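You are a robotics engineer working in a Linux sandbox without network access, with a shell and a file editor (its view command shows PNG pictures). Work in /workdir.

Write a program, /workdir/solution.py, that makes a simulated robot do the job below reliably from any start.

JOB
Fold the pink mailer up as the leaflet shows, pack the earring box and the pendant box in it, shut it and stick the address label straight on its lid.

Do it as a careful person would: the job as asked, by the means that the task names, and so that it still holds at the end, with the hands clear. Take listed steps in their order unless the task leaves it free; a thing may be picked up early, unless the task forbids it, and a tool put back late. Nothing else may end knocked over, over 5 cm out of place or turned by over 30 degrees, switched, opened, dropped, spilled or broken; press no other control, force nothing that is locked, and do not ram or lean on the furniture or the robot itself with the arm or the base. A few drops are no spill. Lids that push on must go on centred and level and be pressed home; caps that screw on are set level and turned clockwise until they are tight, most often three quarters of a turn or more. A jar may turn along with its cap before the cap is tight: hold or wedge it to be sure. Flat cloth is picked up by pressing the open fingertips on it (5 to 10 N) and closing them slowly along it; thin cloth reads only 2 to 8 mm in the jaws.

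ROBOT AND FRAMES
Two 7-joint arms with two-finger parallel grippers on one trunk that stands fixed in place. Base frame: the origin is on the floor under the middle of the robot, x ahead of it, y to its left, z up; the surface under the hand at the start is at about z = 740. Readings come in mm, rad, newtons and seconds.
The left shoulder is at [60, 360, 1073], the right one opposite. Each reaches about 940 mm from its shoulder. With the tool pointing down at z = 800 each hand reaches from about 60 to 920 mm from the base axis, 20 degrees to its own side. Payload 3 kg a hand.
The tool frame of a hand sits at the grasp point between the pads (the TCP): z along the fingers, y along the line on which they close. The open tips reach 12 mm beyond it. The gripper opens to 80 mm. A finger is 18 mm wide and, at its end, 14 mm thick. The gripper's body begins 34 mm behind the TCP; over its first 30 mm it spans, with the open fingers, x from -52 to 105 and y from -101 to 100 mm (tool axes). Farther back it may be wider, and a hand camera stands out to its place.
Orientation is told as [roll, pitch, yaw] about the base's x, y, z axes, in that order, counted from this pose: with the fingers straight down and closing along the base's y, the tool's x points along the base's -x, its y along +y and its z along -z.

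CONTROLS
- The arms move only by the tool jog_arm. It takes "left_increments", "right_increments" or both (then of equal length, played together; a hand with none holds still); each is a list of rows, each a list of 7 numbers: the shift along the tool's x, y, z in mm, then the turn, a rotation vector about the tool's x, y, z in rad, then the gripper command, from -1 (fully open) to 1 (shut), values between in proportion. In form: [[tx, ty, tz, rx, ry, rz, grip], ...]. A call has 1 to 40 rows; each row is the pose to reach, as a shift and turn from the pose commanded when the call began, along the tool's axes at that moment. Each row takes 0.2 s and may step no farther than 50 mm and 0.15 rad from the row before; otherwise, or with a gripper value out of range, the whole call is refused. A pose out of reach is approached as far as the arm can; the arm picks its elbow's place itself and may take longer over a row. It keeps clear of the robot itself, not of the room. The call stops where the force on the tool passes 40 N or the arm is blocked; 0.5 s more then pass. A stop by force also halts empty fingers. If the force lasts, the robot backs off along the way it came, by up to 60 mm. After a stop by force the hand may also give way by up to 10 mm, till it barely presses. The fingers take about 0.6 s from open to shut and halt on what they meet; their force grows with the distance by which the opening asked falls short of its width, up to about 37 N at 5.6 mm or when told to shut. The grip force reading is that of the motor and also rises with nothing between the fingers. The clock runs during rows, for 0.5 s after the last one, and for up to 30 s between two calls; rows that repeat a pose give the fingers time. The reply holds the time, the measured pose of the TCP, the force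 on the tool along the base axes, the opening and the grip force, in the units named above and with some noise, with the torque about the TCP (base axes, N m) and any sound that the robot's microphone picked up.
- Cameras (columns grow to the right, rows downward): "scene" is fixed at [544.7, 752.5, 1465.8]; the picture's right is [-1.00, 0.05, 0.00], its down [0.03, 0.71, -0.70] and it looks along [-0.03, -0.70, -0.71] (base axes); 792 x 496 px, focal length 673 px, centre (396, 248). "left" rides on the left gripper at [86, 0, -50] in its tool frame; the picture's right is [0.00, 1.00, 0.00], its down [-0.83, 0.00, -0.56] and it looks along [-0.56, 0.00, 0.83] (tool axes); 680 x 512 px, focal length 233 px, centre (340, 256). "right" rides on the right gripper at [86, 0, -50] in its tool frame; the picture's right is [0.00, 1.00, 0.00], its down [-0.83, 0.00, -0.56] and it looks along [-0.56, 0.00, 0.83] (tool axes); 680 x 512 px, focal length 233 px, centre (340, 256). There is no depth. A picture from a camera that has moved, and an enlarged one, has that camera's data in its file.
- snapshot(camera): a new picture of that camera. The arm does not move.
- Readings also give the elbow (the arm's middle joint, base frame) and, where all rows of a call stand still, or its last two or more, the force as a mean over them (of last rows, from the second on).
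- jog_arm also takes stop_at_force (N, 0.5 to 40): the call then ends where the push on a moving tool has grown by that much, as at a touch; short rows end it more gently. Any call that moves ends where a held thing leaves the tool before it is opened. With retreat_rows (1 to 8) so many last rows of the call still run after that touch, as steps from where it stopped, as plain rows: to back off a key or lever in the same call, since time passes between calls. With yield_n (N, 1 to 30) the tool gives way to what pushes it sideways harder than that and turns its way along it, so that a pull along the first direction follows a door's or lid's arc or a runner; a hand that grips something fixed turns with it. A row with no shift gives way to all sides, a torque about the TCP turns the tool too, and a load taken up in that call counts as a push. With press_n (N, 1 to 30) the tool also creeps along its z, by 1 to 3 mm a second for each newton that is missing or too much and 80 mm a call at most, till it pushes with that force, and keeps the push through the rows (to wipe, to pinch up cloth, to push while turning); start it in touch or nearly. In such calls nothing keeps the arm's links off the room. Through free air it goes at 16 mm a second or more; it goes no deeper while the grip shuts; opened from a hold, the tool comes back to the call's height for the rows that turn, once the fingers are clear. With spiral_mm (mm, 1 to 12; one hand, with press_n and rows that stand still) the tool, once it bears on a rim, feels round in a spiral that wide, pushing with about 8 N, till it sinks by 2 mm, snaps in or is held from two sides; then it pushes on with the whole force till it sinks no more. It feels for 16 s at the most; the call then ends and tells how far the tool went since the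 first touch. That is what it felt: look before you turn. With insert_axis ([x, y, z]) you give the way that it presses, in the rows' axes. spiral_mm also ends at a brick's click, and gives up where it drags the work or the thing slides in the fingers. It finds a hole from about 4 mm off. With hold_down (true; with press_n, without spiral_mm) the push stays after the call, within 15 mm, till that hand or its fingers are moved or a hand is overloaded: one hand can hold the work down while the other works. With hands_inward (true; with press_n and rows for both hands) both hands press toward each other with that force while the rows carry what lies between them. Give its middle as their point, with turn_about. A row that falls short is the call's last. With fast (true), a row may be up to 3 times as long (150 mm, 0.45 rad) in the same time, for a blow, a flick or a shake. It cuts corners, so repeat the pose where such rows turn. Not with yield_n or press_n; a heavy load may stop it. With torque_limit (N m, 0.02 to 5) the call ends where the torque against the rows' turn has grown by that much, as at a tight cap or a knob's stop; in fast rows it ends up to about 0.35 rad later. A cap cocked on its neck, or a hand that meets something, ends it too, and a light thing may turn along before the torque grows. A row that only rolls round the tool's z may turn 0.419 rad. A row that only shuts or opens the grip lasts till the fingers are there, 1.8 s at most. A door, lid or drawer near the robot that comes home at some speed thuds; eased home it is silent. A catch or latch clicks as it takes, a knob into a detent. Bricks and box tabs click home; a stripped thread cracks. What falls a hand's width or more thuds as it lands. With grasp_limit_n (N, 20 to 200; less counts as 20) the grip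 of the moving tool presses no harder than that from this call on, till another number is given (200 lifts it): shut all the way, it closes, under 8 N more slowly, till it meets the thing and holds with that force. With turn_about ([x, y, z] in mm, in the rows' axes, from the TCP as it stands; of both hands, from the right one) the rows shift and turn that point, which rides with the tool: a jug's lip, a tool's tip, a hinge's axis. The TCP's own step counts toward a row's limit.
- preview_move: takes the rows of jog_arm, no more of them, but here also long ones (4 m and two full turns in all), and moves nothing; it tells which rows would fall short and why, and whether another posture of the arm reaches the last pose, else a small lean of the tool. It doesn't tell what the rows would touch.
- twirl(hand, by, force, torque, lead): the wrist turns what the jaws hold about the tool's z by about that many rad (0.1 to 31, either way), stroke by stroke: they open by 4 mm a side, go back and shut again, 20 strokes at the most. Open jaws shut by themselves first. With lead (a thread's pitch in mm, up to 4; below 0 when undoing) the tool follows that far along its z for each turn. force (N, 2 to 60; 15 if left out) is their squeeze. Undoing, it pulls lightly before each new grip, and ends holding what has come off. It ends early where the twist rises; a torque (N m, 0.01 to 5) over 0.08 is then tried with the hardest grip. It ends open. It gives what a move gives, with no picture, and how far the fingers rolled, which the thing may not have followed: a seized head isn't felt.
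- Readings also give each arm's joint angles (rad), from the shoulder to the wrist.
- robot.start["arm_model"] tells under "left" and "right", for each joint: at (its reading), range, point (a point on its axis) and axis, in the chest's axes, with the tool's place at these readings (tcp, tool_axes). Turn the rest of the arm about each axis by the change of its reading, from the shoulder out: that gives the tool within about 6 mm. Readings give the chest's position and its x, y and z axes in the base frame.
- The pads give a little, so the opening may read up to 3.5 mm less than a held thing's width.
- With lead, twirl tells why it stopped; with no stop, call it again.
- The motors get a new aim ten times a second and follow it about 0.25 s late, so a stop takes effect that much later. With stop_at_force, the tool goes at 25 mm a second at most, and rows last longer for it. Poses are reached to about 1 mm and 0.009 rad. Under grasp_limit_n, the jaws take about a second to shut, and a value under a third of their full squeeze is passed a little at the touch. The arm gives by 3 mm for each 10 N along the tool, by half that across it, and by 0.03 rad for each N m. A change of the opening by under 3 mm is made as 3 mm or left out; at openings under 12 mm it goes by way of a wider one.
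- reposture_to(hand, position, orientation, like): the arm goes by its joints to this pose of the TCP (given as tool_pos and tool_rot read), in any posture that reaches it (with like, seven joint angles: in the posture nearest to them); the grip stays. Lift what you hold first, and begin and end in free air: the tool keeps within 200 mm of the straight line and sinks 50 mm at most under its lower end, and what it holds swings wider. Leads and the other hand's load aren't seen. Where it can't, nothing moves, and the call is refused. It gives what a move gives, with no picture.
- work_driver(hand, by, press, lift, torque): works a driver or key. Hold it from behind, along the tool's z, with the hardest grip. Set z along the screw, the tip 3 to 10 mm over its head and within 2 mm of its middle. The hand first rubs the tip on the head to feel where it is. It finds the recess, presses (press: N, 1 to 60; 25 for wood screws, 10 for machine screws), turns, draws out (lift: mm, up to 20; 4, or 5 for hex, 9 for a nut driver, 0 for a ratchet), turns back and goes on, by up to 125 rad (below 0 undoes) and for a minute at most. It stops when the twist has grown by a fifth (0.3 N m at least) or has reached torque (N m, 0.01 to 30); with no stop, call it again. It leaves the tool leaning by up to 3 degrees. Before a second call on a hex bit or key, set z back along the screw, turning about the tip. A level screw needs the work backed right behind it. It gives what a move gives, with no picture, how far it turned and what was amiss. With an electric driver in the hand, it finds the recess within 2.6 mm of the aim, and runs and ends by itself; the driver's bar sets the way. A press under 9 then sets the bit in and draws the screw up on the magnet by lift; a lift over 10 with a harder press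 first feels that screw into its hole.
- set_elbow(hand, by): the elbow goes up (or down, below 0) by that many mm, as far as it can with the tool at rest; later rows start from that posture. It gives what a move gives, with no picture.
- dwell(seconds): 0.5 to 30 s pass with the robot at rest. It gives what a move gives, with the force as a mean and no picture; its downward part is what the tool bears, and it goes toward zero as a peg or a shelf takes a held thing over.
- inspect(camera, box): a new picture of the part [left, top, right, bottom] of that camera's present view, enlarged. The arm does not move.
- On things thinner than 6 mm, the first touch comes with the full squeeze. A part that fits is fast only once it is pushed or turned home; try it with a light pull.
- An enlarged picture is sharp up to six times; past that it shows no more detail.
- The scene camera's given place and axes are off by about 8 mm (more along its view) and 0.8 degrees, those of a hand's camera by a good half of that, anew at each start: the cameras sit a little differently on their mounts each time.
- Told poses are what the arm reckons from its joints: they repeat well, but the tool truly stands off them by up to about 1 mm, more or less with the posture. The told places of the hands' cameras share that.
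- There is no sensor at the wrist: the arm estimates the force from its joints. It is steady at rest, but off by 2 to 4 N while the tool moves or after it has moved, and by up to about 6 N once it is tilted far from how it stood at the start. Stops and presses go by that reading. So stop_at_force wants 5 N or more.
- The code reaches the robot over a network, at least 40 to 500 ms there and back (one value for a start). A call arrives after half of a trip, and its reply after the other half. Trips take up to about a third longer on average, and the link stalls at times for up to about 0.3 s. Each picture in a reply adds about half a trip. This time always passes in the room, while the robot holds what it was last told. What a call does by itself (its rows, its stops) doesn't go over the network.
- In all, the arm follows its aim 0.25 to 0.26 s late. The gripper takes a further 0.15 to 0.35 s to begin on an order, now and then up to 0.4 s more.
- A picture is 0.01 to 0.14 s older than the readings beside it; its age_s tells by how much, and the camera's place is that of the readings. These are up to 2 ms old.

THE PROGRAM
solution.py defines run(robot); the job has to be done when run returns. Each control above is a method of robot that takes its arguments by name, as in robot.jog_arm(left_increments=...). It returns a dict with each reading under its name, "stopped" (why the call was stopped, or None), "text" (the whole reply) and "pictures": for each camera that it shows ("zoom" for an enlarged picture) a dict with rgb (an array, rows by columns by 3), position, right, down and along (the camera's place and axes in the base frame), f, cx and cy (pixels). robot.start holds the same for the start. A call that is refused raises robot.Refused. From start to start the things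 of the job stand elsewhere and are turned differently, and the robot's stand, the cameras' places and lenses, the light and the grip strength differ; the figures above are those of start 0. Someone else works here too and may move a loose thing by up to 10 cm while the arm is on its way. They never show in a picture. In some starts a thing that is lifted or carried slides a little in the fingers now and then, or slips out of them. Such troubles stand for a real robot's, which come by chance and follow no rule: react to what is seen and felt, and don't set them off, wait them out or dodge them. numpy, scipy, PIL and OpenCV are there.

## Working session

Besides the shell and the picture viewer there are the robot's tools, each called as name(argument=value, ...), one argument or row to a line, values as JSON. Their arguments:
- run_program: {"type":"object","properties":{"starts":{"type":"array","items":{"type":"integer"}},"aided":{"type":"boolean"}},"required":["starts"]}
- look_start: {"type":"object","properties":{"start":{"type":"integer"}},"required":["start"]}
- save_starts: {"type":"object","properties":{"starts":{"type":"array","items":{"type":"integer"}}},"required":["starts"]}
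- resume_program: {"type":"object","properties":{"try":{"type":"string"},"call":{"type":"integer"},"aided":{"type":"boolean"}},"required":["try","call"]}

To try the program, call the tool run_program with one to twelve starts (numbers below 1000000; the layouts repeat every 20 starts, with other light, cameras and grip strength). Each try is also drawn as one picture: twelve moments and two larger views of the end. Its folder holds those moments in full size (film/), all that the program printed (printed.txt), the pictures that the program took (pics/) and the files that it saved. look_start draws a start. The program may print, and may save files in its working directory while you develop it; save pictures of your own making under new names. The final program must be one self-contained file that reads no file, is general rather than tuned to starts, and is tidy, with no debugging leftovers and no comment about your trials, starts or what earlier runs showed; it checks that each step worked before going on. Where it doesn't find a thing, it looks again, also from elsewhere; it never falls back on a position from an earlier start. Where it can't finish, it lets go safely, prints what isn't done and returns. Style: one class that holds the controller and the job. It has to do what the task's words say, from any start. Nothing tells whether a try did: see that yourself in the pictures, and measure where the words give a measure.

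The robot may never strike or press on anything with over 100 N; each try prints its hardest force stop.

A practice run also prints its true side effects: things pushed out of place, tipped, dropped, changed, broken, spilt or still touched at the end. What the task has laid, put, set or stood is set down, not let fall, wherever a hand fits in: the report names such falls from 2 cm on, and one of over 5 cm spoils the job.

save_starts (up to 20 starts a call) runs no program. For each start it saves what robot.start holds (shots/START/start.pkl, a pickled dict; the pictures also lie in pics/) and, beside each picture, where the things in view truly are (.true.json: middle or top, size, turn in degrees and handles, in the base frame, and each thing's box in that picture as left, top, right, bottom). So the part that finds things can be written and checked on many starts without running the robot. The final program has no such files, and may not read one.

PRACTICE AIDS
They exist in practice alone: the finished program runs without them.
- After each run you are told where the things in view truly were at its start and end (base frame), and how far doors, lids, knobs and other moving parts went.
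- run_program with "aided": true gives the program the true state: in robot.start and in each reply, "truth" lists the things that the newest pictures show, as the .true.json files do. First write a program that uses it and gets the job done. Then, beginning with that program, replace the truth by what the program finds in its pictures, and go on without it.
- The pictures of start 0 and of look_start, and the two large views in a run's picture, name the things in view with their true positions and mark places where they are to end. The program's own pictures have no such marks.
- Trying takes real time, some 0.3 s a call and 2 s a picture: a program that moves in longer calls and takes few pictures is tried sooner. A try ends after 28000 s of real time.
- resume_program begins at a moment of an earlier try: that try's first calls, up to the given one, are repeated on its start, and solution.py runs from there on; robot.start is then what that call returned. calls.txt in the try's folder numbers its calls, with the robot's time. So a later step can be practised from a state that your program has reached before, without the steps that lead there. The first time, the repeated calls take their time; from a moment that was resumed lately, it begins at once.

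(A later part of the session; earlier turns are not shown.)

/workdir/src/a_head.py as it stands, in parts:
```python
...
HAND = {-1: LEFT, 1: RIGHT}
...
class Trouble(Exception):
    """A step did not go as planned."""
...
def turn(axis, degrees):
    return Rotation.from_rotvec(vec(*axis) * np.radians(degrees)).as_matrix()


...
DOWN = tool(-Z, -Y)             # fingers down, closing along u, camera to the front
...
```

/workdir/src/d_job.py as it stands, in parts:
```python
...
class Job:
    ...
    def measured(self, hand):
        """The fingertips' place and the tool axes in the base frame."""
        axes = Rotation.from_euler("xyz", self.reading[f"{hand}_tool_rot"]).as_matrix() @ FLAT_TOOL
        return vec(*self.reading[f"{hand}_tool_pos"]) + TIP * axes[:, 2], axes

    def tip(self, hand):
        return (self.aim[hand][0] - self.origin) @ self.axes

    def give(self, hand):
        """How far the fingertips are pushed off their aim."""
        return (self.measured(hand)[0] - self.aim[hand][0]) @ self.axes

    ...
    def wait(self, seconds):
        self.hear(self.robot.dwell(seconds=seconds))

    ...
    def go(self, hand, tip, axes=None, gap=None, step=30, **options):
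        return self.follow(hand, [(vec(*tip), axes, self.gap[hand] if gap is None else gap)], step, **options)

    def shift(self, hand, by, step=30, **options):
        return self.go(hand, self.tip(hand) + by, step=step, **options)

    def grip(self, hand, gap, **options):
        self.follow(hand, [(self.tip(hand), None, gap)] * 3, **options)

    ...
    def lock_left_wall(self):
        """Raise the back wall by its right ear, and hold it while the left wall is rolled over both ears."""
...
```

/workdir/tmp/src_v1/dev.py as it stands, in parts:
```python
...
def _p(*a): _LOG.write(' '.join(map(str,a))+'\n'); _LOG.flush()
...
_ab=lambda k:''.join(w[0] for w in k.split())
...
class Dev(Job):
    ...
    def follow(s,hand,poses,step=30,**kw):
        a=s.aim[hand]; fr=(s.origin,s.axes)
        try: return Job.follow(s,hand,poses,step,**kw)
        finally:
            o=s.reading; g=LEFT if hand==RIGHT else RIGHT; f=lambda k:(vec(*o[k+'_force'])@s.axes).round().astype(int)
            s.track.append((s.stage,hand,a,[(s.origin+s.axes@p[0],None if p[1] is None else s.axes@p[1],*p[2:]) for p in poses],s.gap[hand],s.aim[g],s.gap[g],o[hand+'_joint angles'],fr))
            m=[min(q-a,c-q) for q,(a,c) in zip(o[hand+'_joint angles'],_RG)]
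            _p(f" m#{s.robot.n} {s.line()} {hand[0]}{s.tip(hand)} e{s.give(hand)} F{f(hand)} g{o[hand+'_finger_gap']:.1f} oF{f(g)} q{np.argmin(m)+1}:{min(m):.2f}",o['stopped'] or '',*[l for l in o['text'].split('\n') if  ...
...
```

View /workdir/runs/064_start0/film.png

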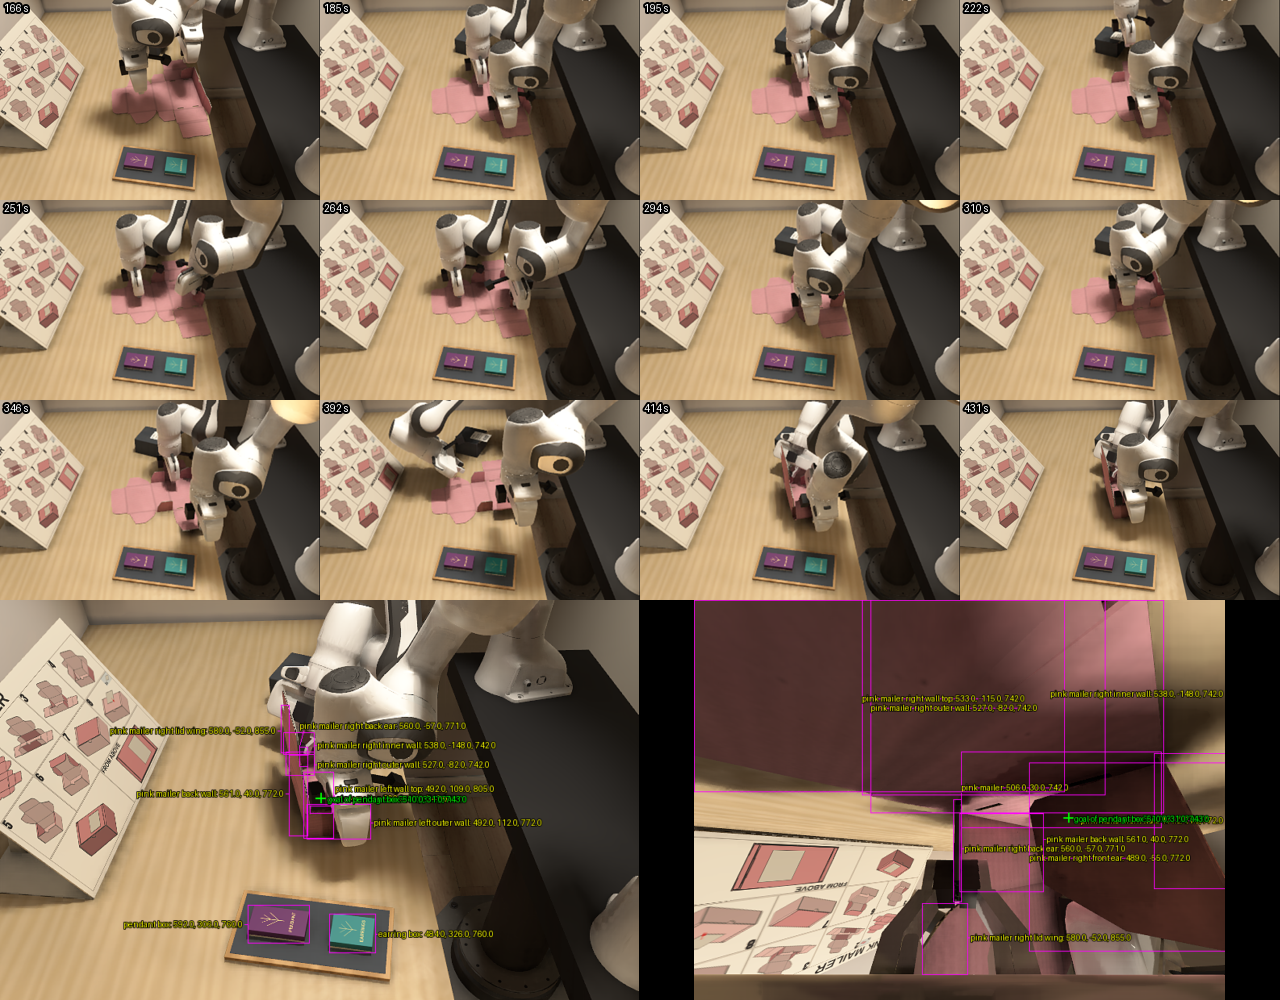

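```bash
cd /workdir; cat >> src/dev.py <<'E'
def probe(s,hand,tag=''):
    s.robot.snapshot(camera=hand); _p('PROBE',tag,*[f"{_ab(k[12:])}={v['now']:.0f}" for k,v in sorted(s.robot.fresh.items()) if 'now' in v and abs(v['now'])>1])
E
cat > /tmp/x.py <<'E'
def exp(s):
    def sq(side,v):
        hand=HAND[side]
        s.go(hand, (side * 78.7, v, 28.5), DOWN, gap=14, step=2); probe(s,hand)
        s.go(hand, (side * 79, v, 23), step=1.5); probe(s,hand)
        for n in (15,22,30,30):
            s.follow(hand,[(s.tip(hand),None)]*12,press_n=n); s.aim[hand]=s.measured(hand); probe(s,hand,n); _p(s.reading['text'][:600] if n==15 else '')
        s.grip(hand,0); probe(s,hand,'sq'); s.grip(hand,30); probe(s,hand,'open'); raise Trouble('x')
    s.squeeze_wall=sq; s.lock_left_wall()
E
./mk2 x 64_0 8
```

```text
resume 064_start0 call 168
```

resume_program(
  try="064_start0",
  call=168,
  aided=true,
)

```text
start 0: the program ran to its end; ended at 446 s after 31 calls; force stops 1, the hardest at 41 N; side effects: order box right back ear is still touched; order box left side is still touched; order box left inner is still touched; order box left roll is still touched; picture: runs/066_start0/film.png
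truly, at the start (base frame, mm): pink mailer middle [499.0, -15.0, 741.0], turned -111.0 degrees; earring box middle [484.0, 326.0, 760.0], turned -101.0 degrees; pink mailer inside top [503.0, -16.0, 743.0], turned -111.0 degrees; pendant box middle [592.0, 306.0, 760.0], turned -101.0 degrees; address label middle [504.0, -295.0, 815.0], turned -115.0 degrees; order board middle [543.0, 315.0, 745.0], turned -101.0 degrees; label feeder middle [543.0, -313.0, 777.0], turned -115.0 degrees; pink mailer right inner wall middle [436.0, -185.0, 741.0], turned to 0.0 degrees (shut 90.0, open 0.0); pink mailer right wall top middle [447.0, -153.0, 741.0], turned to 0.0 degrees (shut 90.0, open 0.0); pink mailer right outer wall middle [459.0, -122.0, 741.0], turned to -0.0 degrees (shut 90.0, open 0.0); pink mailer right back ear middle [541.0, -141.0, 741.0], turned to 0.0 degrees (shut 90.0, open 0.0); pink mailer left inner wall middle [563.0, 155.0, 741.0], turned to 0.0 degrees (shut 90.0, open 0.0); pink mailer right front ear middle [385.0, -83.0, 741.0], turned to -0.0 degrees (shut 90.0, open 0.0); pink mailer right lid wing middle [623.0, -162.0, 741.0], turned to 0.0 degrees (shut 90.0, open 0.0); pink mailer left wall top middle [551.0, 124.0, 741.0], turned to 0.0 degrees (shut 90.0, open 0.0); pink mailer back wall middle [579.0, -45.0, 741.0], turned to -0.0 degrees (shut 90.0, open 0.0)
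truly, at the end (base frame, mm): pink mailer middle [509.0, 29.0, 742.0], turned -80.0 degrees; earring box middle [484.0, 326.0, 760.0], turned -101.0 degrees; pink mailer inside top [513.0, 29.0, 743.0], turned -80.0 degrees; pendant box middle [592.0, 306.0, 760.0], turned -101.0 degrees; pink mailer left outer wall middle [494.0, 111.0, 772.0], turned to 90.3 degrees (shut 90.0, open 0.0); pink mailer left inner wall middle [495.0, 104.0, 775.0], turned to 112.2 degrees (shut 90.0, open 0.0); pink mailer right back ear middle [562.0, -59.0, 772.0], turned to 48.5 degrees (shut 90.0, open 0.0); pink mailer left front ear middle [463.0, 102.0, 772.0], turned to 89.8 degrees (shut 90.0, open 0.0); pink mailer left wall top middle [494.0, 107.0, 804.0], turned to 67.7 degrees (shut 90.0, open 0.0); pink mailer right outer wall middle [529.0, -84.0, 742.0], turned to 0.2 degrees (shut 90.0, open 0.0); pink mailer right front ear middle [491.0, -57.0, 773.0], turned to 87.5 degrees (shut 90.0, open 0.0); pink mailer right wall top middle [535.0, -117.0, 742.0], turned to -0.1 degrees (shut 90.0, open 0.0); pink mailer right lid wing middle [581.0, -54.0, 856.0], turned to 0.6 degrees (shut 90.0, open 0.0); pink mailer right inner wall middle [541.0, -150.0, 743.0], turned to 0.1 degrees (shut 90.0, open 0.0); pink mailer front wall middle [453.0, 19.0, 772.0], turned to 86.1 degrees (shut 90.0, open 0.0); pink mailer back wall middle [563.0, 38.0, 772.0], turned to 88.6 degrees (shut 90.0, open 0.0)
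truly, parts that move: pink mailer right inner wall turns from 90 (shut) to 0 (open) degrees: 0 at the start, 0 to 0.1 on the way, 0.1 at the end; pink mailer right wall top turns from 90 (shut) to 0 (open) degrees: 0 at the start, -0.2 to 0 on the way, -0.1 at the end; pink mailer right outer wall turns from 90 (shut) to 0 (open) degrees: -0 at the start, -0 to 0.3 on the way, 0.2 at the end; pink mailer right back ear turns from 90 (shut) to 0 (open) degrees: 0 at the start, 0 to 82 on the way, 48.5 at the end; pink mailer left inner wall turns from 90 (shut) to 0 (open) degrees: 0 at the start, 0 to 136.6 on the way, 112.2 at the end; pink mailer right front ear turns from 90 (shut) to 0 (open) degrees: -0 at the start, -0 to 87.7 on the way, 87.5 at the end; pink mailer right lid wing turns from 90 (shut) to 0 (open) degrees: 0 at the start, 0 to 0.6 on the way, 0.6 at the end; pink mailer left wall top turns from 90 (shut) to 0 (open) degrees: 0 at the start, 0 to 70.6 on the way, 67.7 at the end
```

```bash
cd /workdir; sed -n '/sq:/,$p' runs/066_start0/log.txt | cut -c1-260 | sed 's/  */ /g' | head -50
```

```text
 m#185 sq:1209,lock_left_wall:932,exp:1214 l[-78.7 -8. 28.5] e[0.6 0.5 1. ] F[2 0 3] g15.7 oF[ 0 -2 1] q4:0.68 
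PROBE lbe=90 lfe=90 liw=130 low=90 lwt=38 rbe=48 rfe=88
 m#189 sq:1210,lock_left_wall:932,exp:1214 l[-79. -8. 23.] e[ 0.4 -0. 0. ] F[-3 0 3] g13.2 oF[ 1 -1 1] q4:0.69 
PROBE lbe=90 lfe=90 liw=124 low=90 lwt=49 rbe=48 rfe=88
 m#191 sq:1212,lock_left_wall:932,exp:1214 l[-79. -8. 23.] e[ 0.6 0.3 -1.6] F[-5 -1 16] g12.9 oF[1 0 1] q4:0.69 
PROBE 15 lbe=90 lfe=90 liw=123 low=90 lwt=51 rbe=48 rfe=88
time_s: 432.9
left_tool_pos: [488.8, 105.7, 773.4]
left_tool_rot: [0.004, -0.005, 0.162]
left_force: [-2.2, 4.8, 15.6]
left_mean force: [-2.96, 4.81, 14.08]
left_moment: [-0.13, -0.22, 0.13]
left_finger_gap: 12.9
left_finger_force: 4.7
left_joint angles: [0.951, 0.496, -0.347, 2.351, 0.466, 0.354, 0.365]
left_elbow: [209.9, 198.1, 1314.1]
right_tool_pos: [550.5, -72.6, 790.2]
right_tool_rot: [0.003, -0.66, 0.906]
right_force: [0.4, -1.4, 1.1]
right_mean force: [0.18, -1.3, 0.96]
right_moment: [0.03, 0.32, 0.03]
right_finger_gap: 2.2
right_finger_force: 36.8
right_joint angles: [-0.136, 0.74, 0
 m#193 sq:1212,lock_left_wall:932,exp:1214 l[-78.4 -7.7 21.4] e[ 0.2 0.3 -0.1] F[-4 -4 20] g12.9 oF[2 1 2] q4:0.69 
PROBE 22 lbe=90 lfe=90 liw=122 low=90 lwt=53 rbe=48 rfe=88

 m#195 sq:1212,lock_left_wall:932,exp:1214 l[-78.2 -7.4 21.3] e[ 0. 0.6 -0.9] F[-6 -6 31] g13.7 oF[2 1 2] q4:0.69 
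PROBE 30 lbe=90 lfe=90 liw=109 low=90 lwt=66 rbe=48 rfe=88

 m#197 sq:1212,lock_left_wall:932,exp:1214 l[-78.2 -6.8 20.4] e[ 0.1 0.4 -0.4] F[-6 -4 29] g13.7 oF[3 1 2] q4:0.69 
PROBE 30 lbe=90 lfe=89 liw=104 low=90 lwt=71 rbe=48 rfe=88

 m#199 sq:1213,lock_left_wall:932,exp:1214 l[-79. -5.5 20. ] e[0. 0. 0.] F[-6 -4 10] g9.2 oF[3 1 1] q4:0.69 stopped in row 1 (left hand): the force on the tool passed its limit at 41 N (the readings are from after the stop); the commanded pose is now the me
Traceback (most recent call last):
 File "solution.py", line 1195, in run
 try: exp(j) if 'exp' in globals() else j.run()
 ~~~^^^
 File "solution.py", line 1214, in exp
 s.squeeze_wall=sq; s.lock_left_wall()
 ~~~~~~~~~~~~~~~~^^
 File "solution.py", line 932, in lock_left_wall
 self.squeeze_wall(-1, -8)
 ~~~~~~~~~~~~~~~~~^^^^^^^^
 File "solution.py", line 1213, in sq
 s.grip(hand,0); probe(s,hand,'sq'); s.grip(hand,30); probe(s,hand,'open'); raise Trouble('x')
 ~~~~~~^^^^^^^^
 File "solution.py", line 632, in grip
 self.follow(hand, [(self.tip(hand), None, gap)] * 3, **options)
 ~~~~~~~~~~~^^^^^^^^^^^^^^^^^^^^^^^^^^^^^^^^^^^^^^^^^^^^^^^^^^^^
```

```bash
cd /workdir; cat > /tmp/x.py <<'E'
def exp(s):
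    def sq(side,v):
        hand=HAND[side]; c=s.clicks
        s.go(hand, (side * 79.7, v, 28.5), DOWN, gap=16, step=2)
        s.go(hand, (side * 79.7, v, 12), step=1.5); s.wait(2); probe(s,hand)
        s.grip(hand,9); probe(s,hand,'g9')
        for k in range(7):
            f=s.reading[hand+'_force'][2]; s.shift(hand,-Z*np.clip((34-f)/2.8,-2,2),step=1); s.wait(1.5); probe(s,hand,k)
            if s.clicks>c: break
        if s.clicks==c:
            s.shift(hand,4*Z,step=2); s.grip(hand,0); probe(s,hand,'sq'); s.shift(hand,2*Z,step=2); p=s.tip(hand)
            for a in (4,8,12,16):
                s.follow(hand,[(p+(0,0,0),turn(Y,-side*(a-2))@DOWN),(p,turn(Y,-side*a)@DOWN)]); probe(s,hand,f'rock{a}'); _p(s.reading[hand+'_moment'],s.robot.fresh.get('pink mailer'))
                if s.clicks>c: break
        s.grip(hand,30); probe(s,hand,'open'); raise Trouble('x')
    s.squeeze_wall=sq; s.lock_left_wall()
E
./mk2 x 64_0 8
```

```text
resume 064_start0 call 168
```

resume_program(
  try="064_start0",
  call=168,
  aided=true,
)

```text
start 0: the program ran to its end; ended at 437 s after 25 calls; force stops 1, the hardest at 40 N; side effects: order box right back ear is still touched; order box left side is still touched; order box left inner is still touched; order box left roll is still touched; picture: runs/067_start0/film.png
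truly, at the start (base frame, mm): pink mailer middle [499.0, -15.0, 741.0], turned -111.0 degrees; earring box middle [484.0, 326.0, 760.0], turned -101.0 degrees; pink mailer inside top [503.0, -16.0, 743.0], turned -111.0 degrees; pendant box middle [592.0, 306.0, 760.0], turned -101.0 degrees; address label middle [504.0, -295.0, 815.0], turned -115.0 degrees; order board middle [543.0, 315.0, 745.0], turned -101.0 degrees; label feeder middle [543.0, -313.0, 777.0], turned -115.0 degrees; pink mailer right inner wall middle [436.0, -185.0, 741.0], turned to 0.0 degrees (shut 90.0, open 0.0); pink mailer right wall top middle [447.0, -153.0, 741.0], turned to 0.0 degrees (shut 90.0, open 0.0); pink mailer right outer wall middle [459.0, -122.0, 741.0], turned to -0.0 degrees (shut 90.0, open 0.0); pink mailer right back ear middle [541.0, -141.0, 741.0], turned to 0.0 degrees (shut 90.0, open 0.0); pink mailer left inner wall middle [563.0, 155.0, 741.0], turned to 0.0 degrees (shut 90.0, open 0.0); pink mailer right front ear middle [385.0, -83.0, 741.0], turned to -0.0 degrees (shut 90.0, open 0.0); pink mailer right lid wing middle [623.0, -162.0, 741.0], turned to 0.0 degrees (shut 90.0, open 0.0); pink mailer left wall top middle [551.0, 124.0, 741.0], turned to 0.0 degrees (shut 90.0, open 0.0); pink mailer back wall middle [579.0, -45.0, 741.0], turned to -0.0 degrees (shut 90.0, open 0.0)
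truly, at the end (base frame, mm): pink mailer middle [507.0, 30.0, 742.0], turned -81.0 degrees; earring box middle [484.0, 326.0, 760.0], turned -101.0 degrees; pendant box middle [592.0, 306.0, 760.0], turned -101.0 degrees; pink mailer left outer wall middle [494.0, 112.0, 772.0], turned to 90.3 degrees (shut 90.0, open 0.0); pink mailer left inner wall middle [495.0, 106.0, 775.0], turned to 112.2 degrees (shut 90.0, open 0.0); pink mailer left front ear middle [463.0, 104.0, 772.0], turned to 89.8 degrees (shut 90.0, open 0.0); pink mailer right back ear middle [560.0, -58.0, 772.0], turned to 47.3 degrees (shut 90.0, open 0.0); pink mailer left wall top middle [494.0, 109.0, 804.0], turned to 67.7 degrees (shut 90.0, open 0.0); pink mailer right outer wall middle [526.0, -82.0, 742.0], turned to 0.1 degrees (shut 90.0, open 0.0); pink mailer right front ear middle [489.0, -55.0, 772.0], turned to 87.5 degrees (shut 90.0, open 0.0); pink mailer right wall top middle [531.0, -116.0, 742.0], turned to -0.2 degrees (shut 90.0, open 0.0); pink mailer right lid wing middle [581.0, -53.0, 855.0], turned to 0.6 degrees (shut 90.0, open 0.0); pink mailer right inner wall middle [537.0, -148.0, 742.0], turned to 0.1 degrees (shut 90.0, open 0.0); pink mailer front wall middle [452.0, 21.0, 772.0], turned to 86.1 degrees (shut 90.0, open 0.0); pink mailer back wall middle [562.0, 39.0, 772.0], turned to 87.7 degrees (shut 90.0, open 0.0); pink mailer left lid wing middle [550.0, 133.0, 855.0], turned to 0.0 degrees (shut 90.0, open 0.0)
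truly, parts that move: pink mailer right inner wall turns from 90 (shut) to 0 (open) degrees: 0 at the start, 0 to 0.1 on the way, 0.1 at the end; pink mailer right wall top turns from 90 (shut) to 0 (open) degrees: 0 at the start, -0.2 to 0 on the way, -0.2 at the end; pink mailer right outer wall turns from 90 (shut) to 0 (open) degrees: -0 at the start, -0 to 0.1 on the way, 0.1 at the end; pink mailer right back ear turns from 90 (shut) to 0 (open) degrees: 0 at the start, 0 to 82.2 on the way, 47.3 at the end; pink mailer left inner wall turns from 90 (shut) to 0 (open) degrees: 0 at the start, 0 to 133.3 on the way, 112.2 at the end; pink mailer right front ear turns from 90 (shut) to 0 (open) degrees: -0 at the start, -0 to 87.7 on the way, 87.5 at the end; pink mailer right lid wing turns from 90 (shut) to 0 (open) degrees: 0 at the start, 0 to 0.6 on the way, 0.6 at the end; pink mailer left wall top turns from 90 (shut) to 0 (open) degrees: 0 at the start, 0 to 67.7 on the way, 67.7 at the end
```

```bash
cd /workdir; sed -n '/sq:/,/Traceback/p' runs/067_start0/log.txt | sed 's/,lock_left_wall:[0-9]*,exp:[0-9]*//' | cut -c1-200 | sed 's/  */ /g' | head -50
```

```text
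 m#186 sq:1209 l[-79.7 -8. 28.5] e[0.7 0.2 0.4] F[2 0 1] g17.4 oF[-3 -1 1] q4:0.67 
 m#188 sq:1210 l[-79.7 -8. 12. ] e[0.8 0.7 9.7] F[-6 -5 27] g16.2 oF[0 0 1] q4:0.68 
PROBE lbe=90 lfe=90 liw=119 low=90 lwt=51 rbe=47 rfe=88
 m#191 sq:1211 l[-79.7 -8. 12. ] e[-0.7 1.2 8.8] F[-8 -6 28] g10.1 oF[2 1 2] q4:0.68 
PROBE g9 lbe=90 lfe=90 liw=121 low=90 lwt=58 rbe=47 rfe=88
 m#193 sq:1213 l[-81.1 -6.7 19.9] e[0. 0. 0.] F[-3 0 4] g9.2 oF[0 0 1] q4:0.68 stopped in row 2 (left hand): the force on the tool passed its limit at 40 N (the readings are from after the stop); 
Traceback (most recent call last):
```

```bash
cd /workdir; cat > /tmp/x.py <<'E'
def exp(s):
    def bear(hand,give):
        for _ in range(5):
            miss=give-s.give(hand)[2]
            if abs(miss)<1: break
            s.shift(hand,-miss*Z,step=1.5)
    def sq(side,v):
        hand=HAND[side]; c=s.clicks
        s.go(hand, (side * 79.5, v, 28.5), DOWN, gap=14, step=2)
        bear(hand,7); probe(s,hand); bear(hand,4)
        s.grip(hand,0); probe(s,hand,'sq'); bear(hand,6); p=s.tip(hand)+(0,0,8)
        P=lambda a:(p-turn(Y,-side*a)@Z*8-Z*a*.1,turn(Y,-side*a)@DOWN)
        for a in (4,8,12,16,20):
            s.follow(hand,[P(a-2),P(a)]); probe(s,hand,f'rock{a}'); _p(s.reading[hand+'_moment'],s.robot.fresh.get('pink mailer',{}).get('tilt'))
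            if s.clicks>c: break
        s.grip(hand,30); probe(s,hand,'open'); raise Trouble('x')
    s.squeeze_wall=sq; s.lock_left_wall()
E
./mk2 x 64_0 8
```

```text
resume 064_start0 call 168
```

resume_program(
  try="064_start0",
  call=168,
  aided=true,
)

```text
start 0: the program ran to its end; ended at 446 s after 38 calls; force stops 0; side effects: order box right back ear is still touched; order box left inner is still touched; order box left roll is still touched; picture: runs/068_start0/film.png
truly, at the start (base frame, mm): pink mailer middle [499.0, -15.0, 741.0], turned -111.0 degrees; earring box middle [484.0, 326.0, 760.0], turned -101.0 degrees; pink mailer inside top [503.0, -16.0, 743.0], turned -111.0 degrees; pendant box middle [592.0, 306.0, 760.0], turned -101.0 degrees; address label middle [504.0, -295.0, 815.0], turned -115.0 degrees; order board middle [543.0, 315.0, 745.0], turned -101.0 degrees; label feeder middle [543.0, -313.0, 777.0], turned -115.0 degrees; pink mailer right inner wall middle [436.0, -185.0, 741.0], turned to 0.0 degrees (shut 90.0, open 0.0); pink mailer right wall top middle [447.0, -153.0, 741.0], turned to 0.0 degrees (shut 90.0, open 0.0); pink mailer right outer wall middle [459.0, -122.0, 741.0], turned to -0.0 degrees (shut 90.0, open 0.0); pink mailer right back ear middle [541.0, -141.0, 741.0], turned to 0.0 degrees (shut 90.0, open 0.0); pink mailer left inner wall middle [563.0, 155.0, 741.0], turned to 0.0 degrees (shut 90.0, open 0.0); pink mailer right front ear middle [385.0, -83.0, 741.0], turned to -0.0 degrees (shut 90.0, open 0.0); pink mailer right lid wing middle [623.0, -162.0, 741.0], turned to 0.0 degrees (shut 90.0, open 0.0); pink mailer left wall top middle [551.0, 124.0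, 741.0], turned to 0.0 degrees (shut 90.0, open 0.0); pink mailer back wall middle [579.0, -45.0, 741.0], turned to -0.0 degrees (shut 90.0, open 0.0)
truly, at the end (base frame, mm): pink mailer middle [506.0, 30.0, 741.0], turned -79.0 degrees; earring box middle [484.0, 326.0, 760.0], turned -101.0 degrees; pink mailer inside top [509.0, 31.0, 743.0], turned -79.0 degrees; pendant box middle [592.0, 306.0, 760.0], turned -101.0 degrees; pink mailer left inner wall middle [492.0, 101.0, 775.0], turned to 94.7 degrees (shut 90.0, open 0.0); pink mailer left outer wall middle [490.0, 112.0, 772.0], turned to 89.2 degrees (shut 90.0, open 0.0); pink mailer right back ear middle [560.0, -57.0, 771.0], turned to 48.1 degrees (shut 90.0, open 0.0); pink mailer left front ear middle [459.0, 103.0, 772.0], turned to 89.4 degrees (shut 90.0, open 0.0); pink mailer left wall top middle [490.0, 110.0, 803.0], turned to 76.2 degrees (shut 90.0, open 0.0); pink mailer right outer wall middle [527.0, -82.0, 742.0], turned to 0.1 degrees (shut 90.0, open 0.0); pink mailer right front ear middle [489.0, -55.0, 772.0], turned to 87.5 degrees (shut 90.0, open 0.0); pink mailer right wall top middle [533.0, -115.0, 742.0], turned to -0.1 degrees (shut 90.0, open 0.0); pink mailer right lid wing middle [580.0, -52.0, 855.0], turned to 0.6 degrees (shut 90.0, open 0.0); pink mailer right inner wall middle [539.0, -148.0, 742.0], turned to 0.1 degrees (shut 90.0, open 0.0); pink mailer front wall middle [451.0, 20.0, 772.0], turned to 86.3 degrees (shut 90.0, open 0.0); pink mailer back wall middle [560.0, 40.0, 772.0], turned to 88.1 degrees (shut 90.0, open 0.0)
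truly, parts that move: pink mailer right inner wall turns from 90 (shut) to 0 (open) degrees: 0 at the start, 0 to 0.1 on the way, 0.1 at the end; pink mailer right wall top turns from 90 (shut) to 0 (open) degrees: 0 at the start, -0.2 to 0 on the way, -0.1 at the end; pink mailer right outer wall turns from 90 (shut) to 0 (open) degrees: -0 at the start, -0 to 0.1 on the way, 0.1 at the end; pink mailer right back ear turns from 90 (shut) to 0 (open) degrees: 0 at the start, 0 to 82.2 on the way, 48.1 at the end; pink mailer left inner wall turns from 90 (shut) to 0 (open) degrees: 0 at the start, 0 to 136 on the way, 94.7 at the end; pink mailer right front ear turns from 90 (shut) to 0 (open) degrees: -0 at the start, -0 to 87.7 on the way, 87.5 at the end; pink mailer right lid wing turns from 90 (shut) to 0 (open) degrees: 0 at the start, 0 to 0.6 on the way, 0.6 at the end; pink mailer left wall top turns from 90 (shut) to 0 (open) degrees: 0 at the start, 0 to 76.2 on the way, 76.2 at the end
```

```bash
cd /workdir; sed -n '/sq:/,/Traceback/p' runs/068_start0/log.txt | sed 's/,lock_left_wall:[0-9]*,exp:[0-9]*//' | cut -c1-200 | sed 's/  */ /g' | head -50
```

```text
 m#185 sq:1214 l[-79.5 -8. 28.5] e[ 0.5 -0.2 0.8] F[3 1 2] g15.1 oF[-1 -3 4] q4:0.68 
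 m#187 bear:1211,sq:1215 l[-79.5 -8. 22.3] e[-0.1 0.4 0.7] F[0 1 4] g14.3 oF[ 0 -2 6] q4:0.68 
 m#188 bear:1211,sq:1215 l[-79.5 -8. 16. ] e[0.3 0.7 5.4] F[-5 -4 18] g14.6 oF[-1 0 2] q4:0.68 
 m#189 bear:1211,sq:1215 l[-79.5 -8. 14.4] e[0.2 0.7 6.9] F[-2 -3 20] g14.6 oF[-1 0 2] q4:0.68 
PROBE lbe=90 lfe=90 liw=121 low=90 lwt=52 rbe=48 rfe=88
 m#191 bear:1211,sq:1215 l[-79.5 -8. 17.3] e[0.2 0.7 4. ] F[-3 -1 13] g14.6 oF[-1 0 2] q4:0.68 
 m#192 sq:1216 l[-79.5 -8. 17.3] e[-1.1 1.1 3.5] F[-5 -2 14] g9.0 oF[2 0 3] q4:0.68 
PROBE sq lbe=90 lfe=90 liw=122 low=90 lwt=58 rbe=48 rfe=88
 m#194 bear:1211,sq:1216 l[-79.5 -8. 14.8] e[-1. 1.2 6. ] F[-5 -2 19] g9.0 oF[3 0 3] q4:0.68 
 m#195 sq:1219 l[-80.1 -8. 14.4] e[-1.1 1.3 6.1] F[-6 -2 17] g9.2 oF[3 0 3] q4:0.70 
PROBE rock4 lbe=90 lfe=90 liw=118 low=90 lwt=62 rbe=48 rfe=88
[-0.74, -0.16, 0.26] 0
 m#197 sq:1219 l[-80.6 -8. 14.1] e[-1. 1.3 6.4] F[-7 -2 18] g10.4 oF[3 1 2] q4:0.73 
PROBE rock8 lbe=90 lfe=90 liw=114 low=90 lwt=65 rbe=48 rfe=88
[-0.84, -0.06, 0.28] 0
 m#199 sq:1219 l[-81.2 -8. 13.8] e[-1.1 1.3 6.4] F[-9 -2 18] g11.8 oF[3 0 3] q4:0.76 
PROBE rock12 lbe=90 lfe=90 liw=112 low=90 lwt=68 rbe=48 rfe=88
[-1.07, -0.41, 0.4] 0
 m#201 sq:1219 l[-81.7 -8. 13.5] e[-1.2 1.4 6.3] F[-9 -2 20] g13.2 oF[3 1 2] q4:0.79 
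PROBE rock16 lbe=90 lfe=90 liw=111 low=90 lwt=69 rbe=48 rfe=88
[-1.04, -0.25, 0.42] 0
 m#203 sq:1219 l[-82.2 -8. 13.3] e[-1.4 1.4 6.2] F[-10 -3 22] g14.6 oF[3 0 2] q4:0.83 
PROBE rock20 lbe=90 lfe=90 liw=110 low=90 lwt=70 rbe=48 rfe=88
[-1.24, -0.1, 0.43] 0
 m#205 sq:1221 l[-82.2 -8. 13.3] e[0.3 1.2 3.5] F[-2 0 13] g29.7 oF[1 1 2] q4:0.85 
PROBE open lbe=89 lfe=89 liw=95 low=89 lwt=76 rbe=48 rfe=88
Traceback (most recent call last):
```

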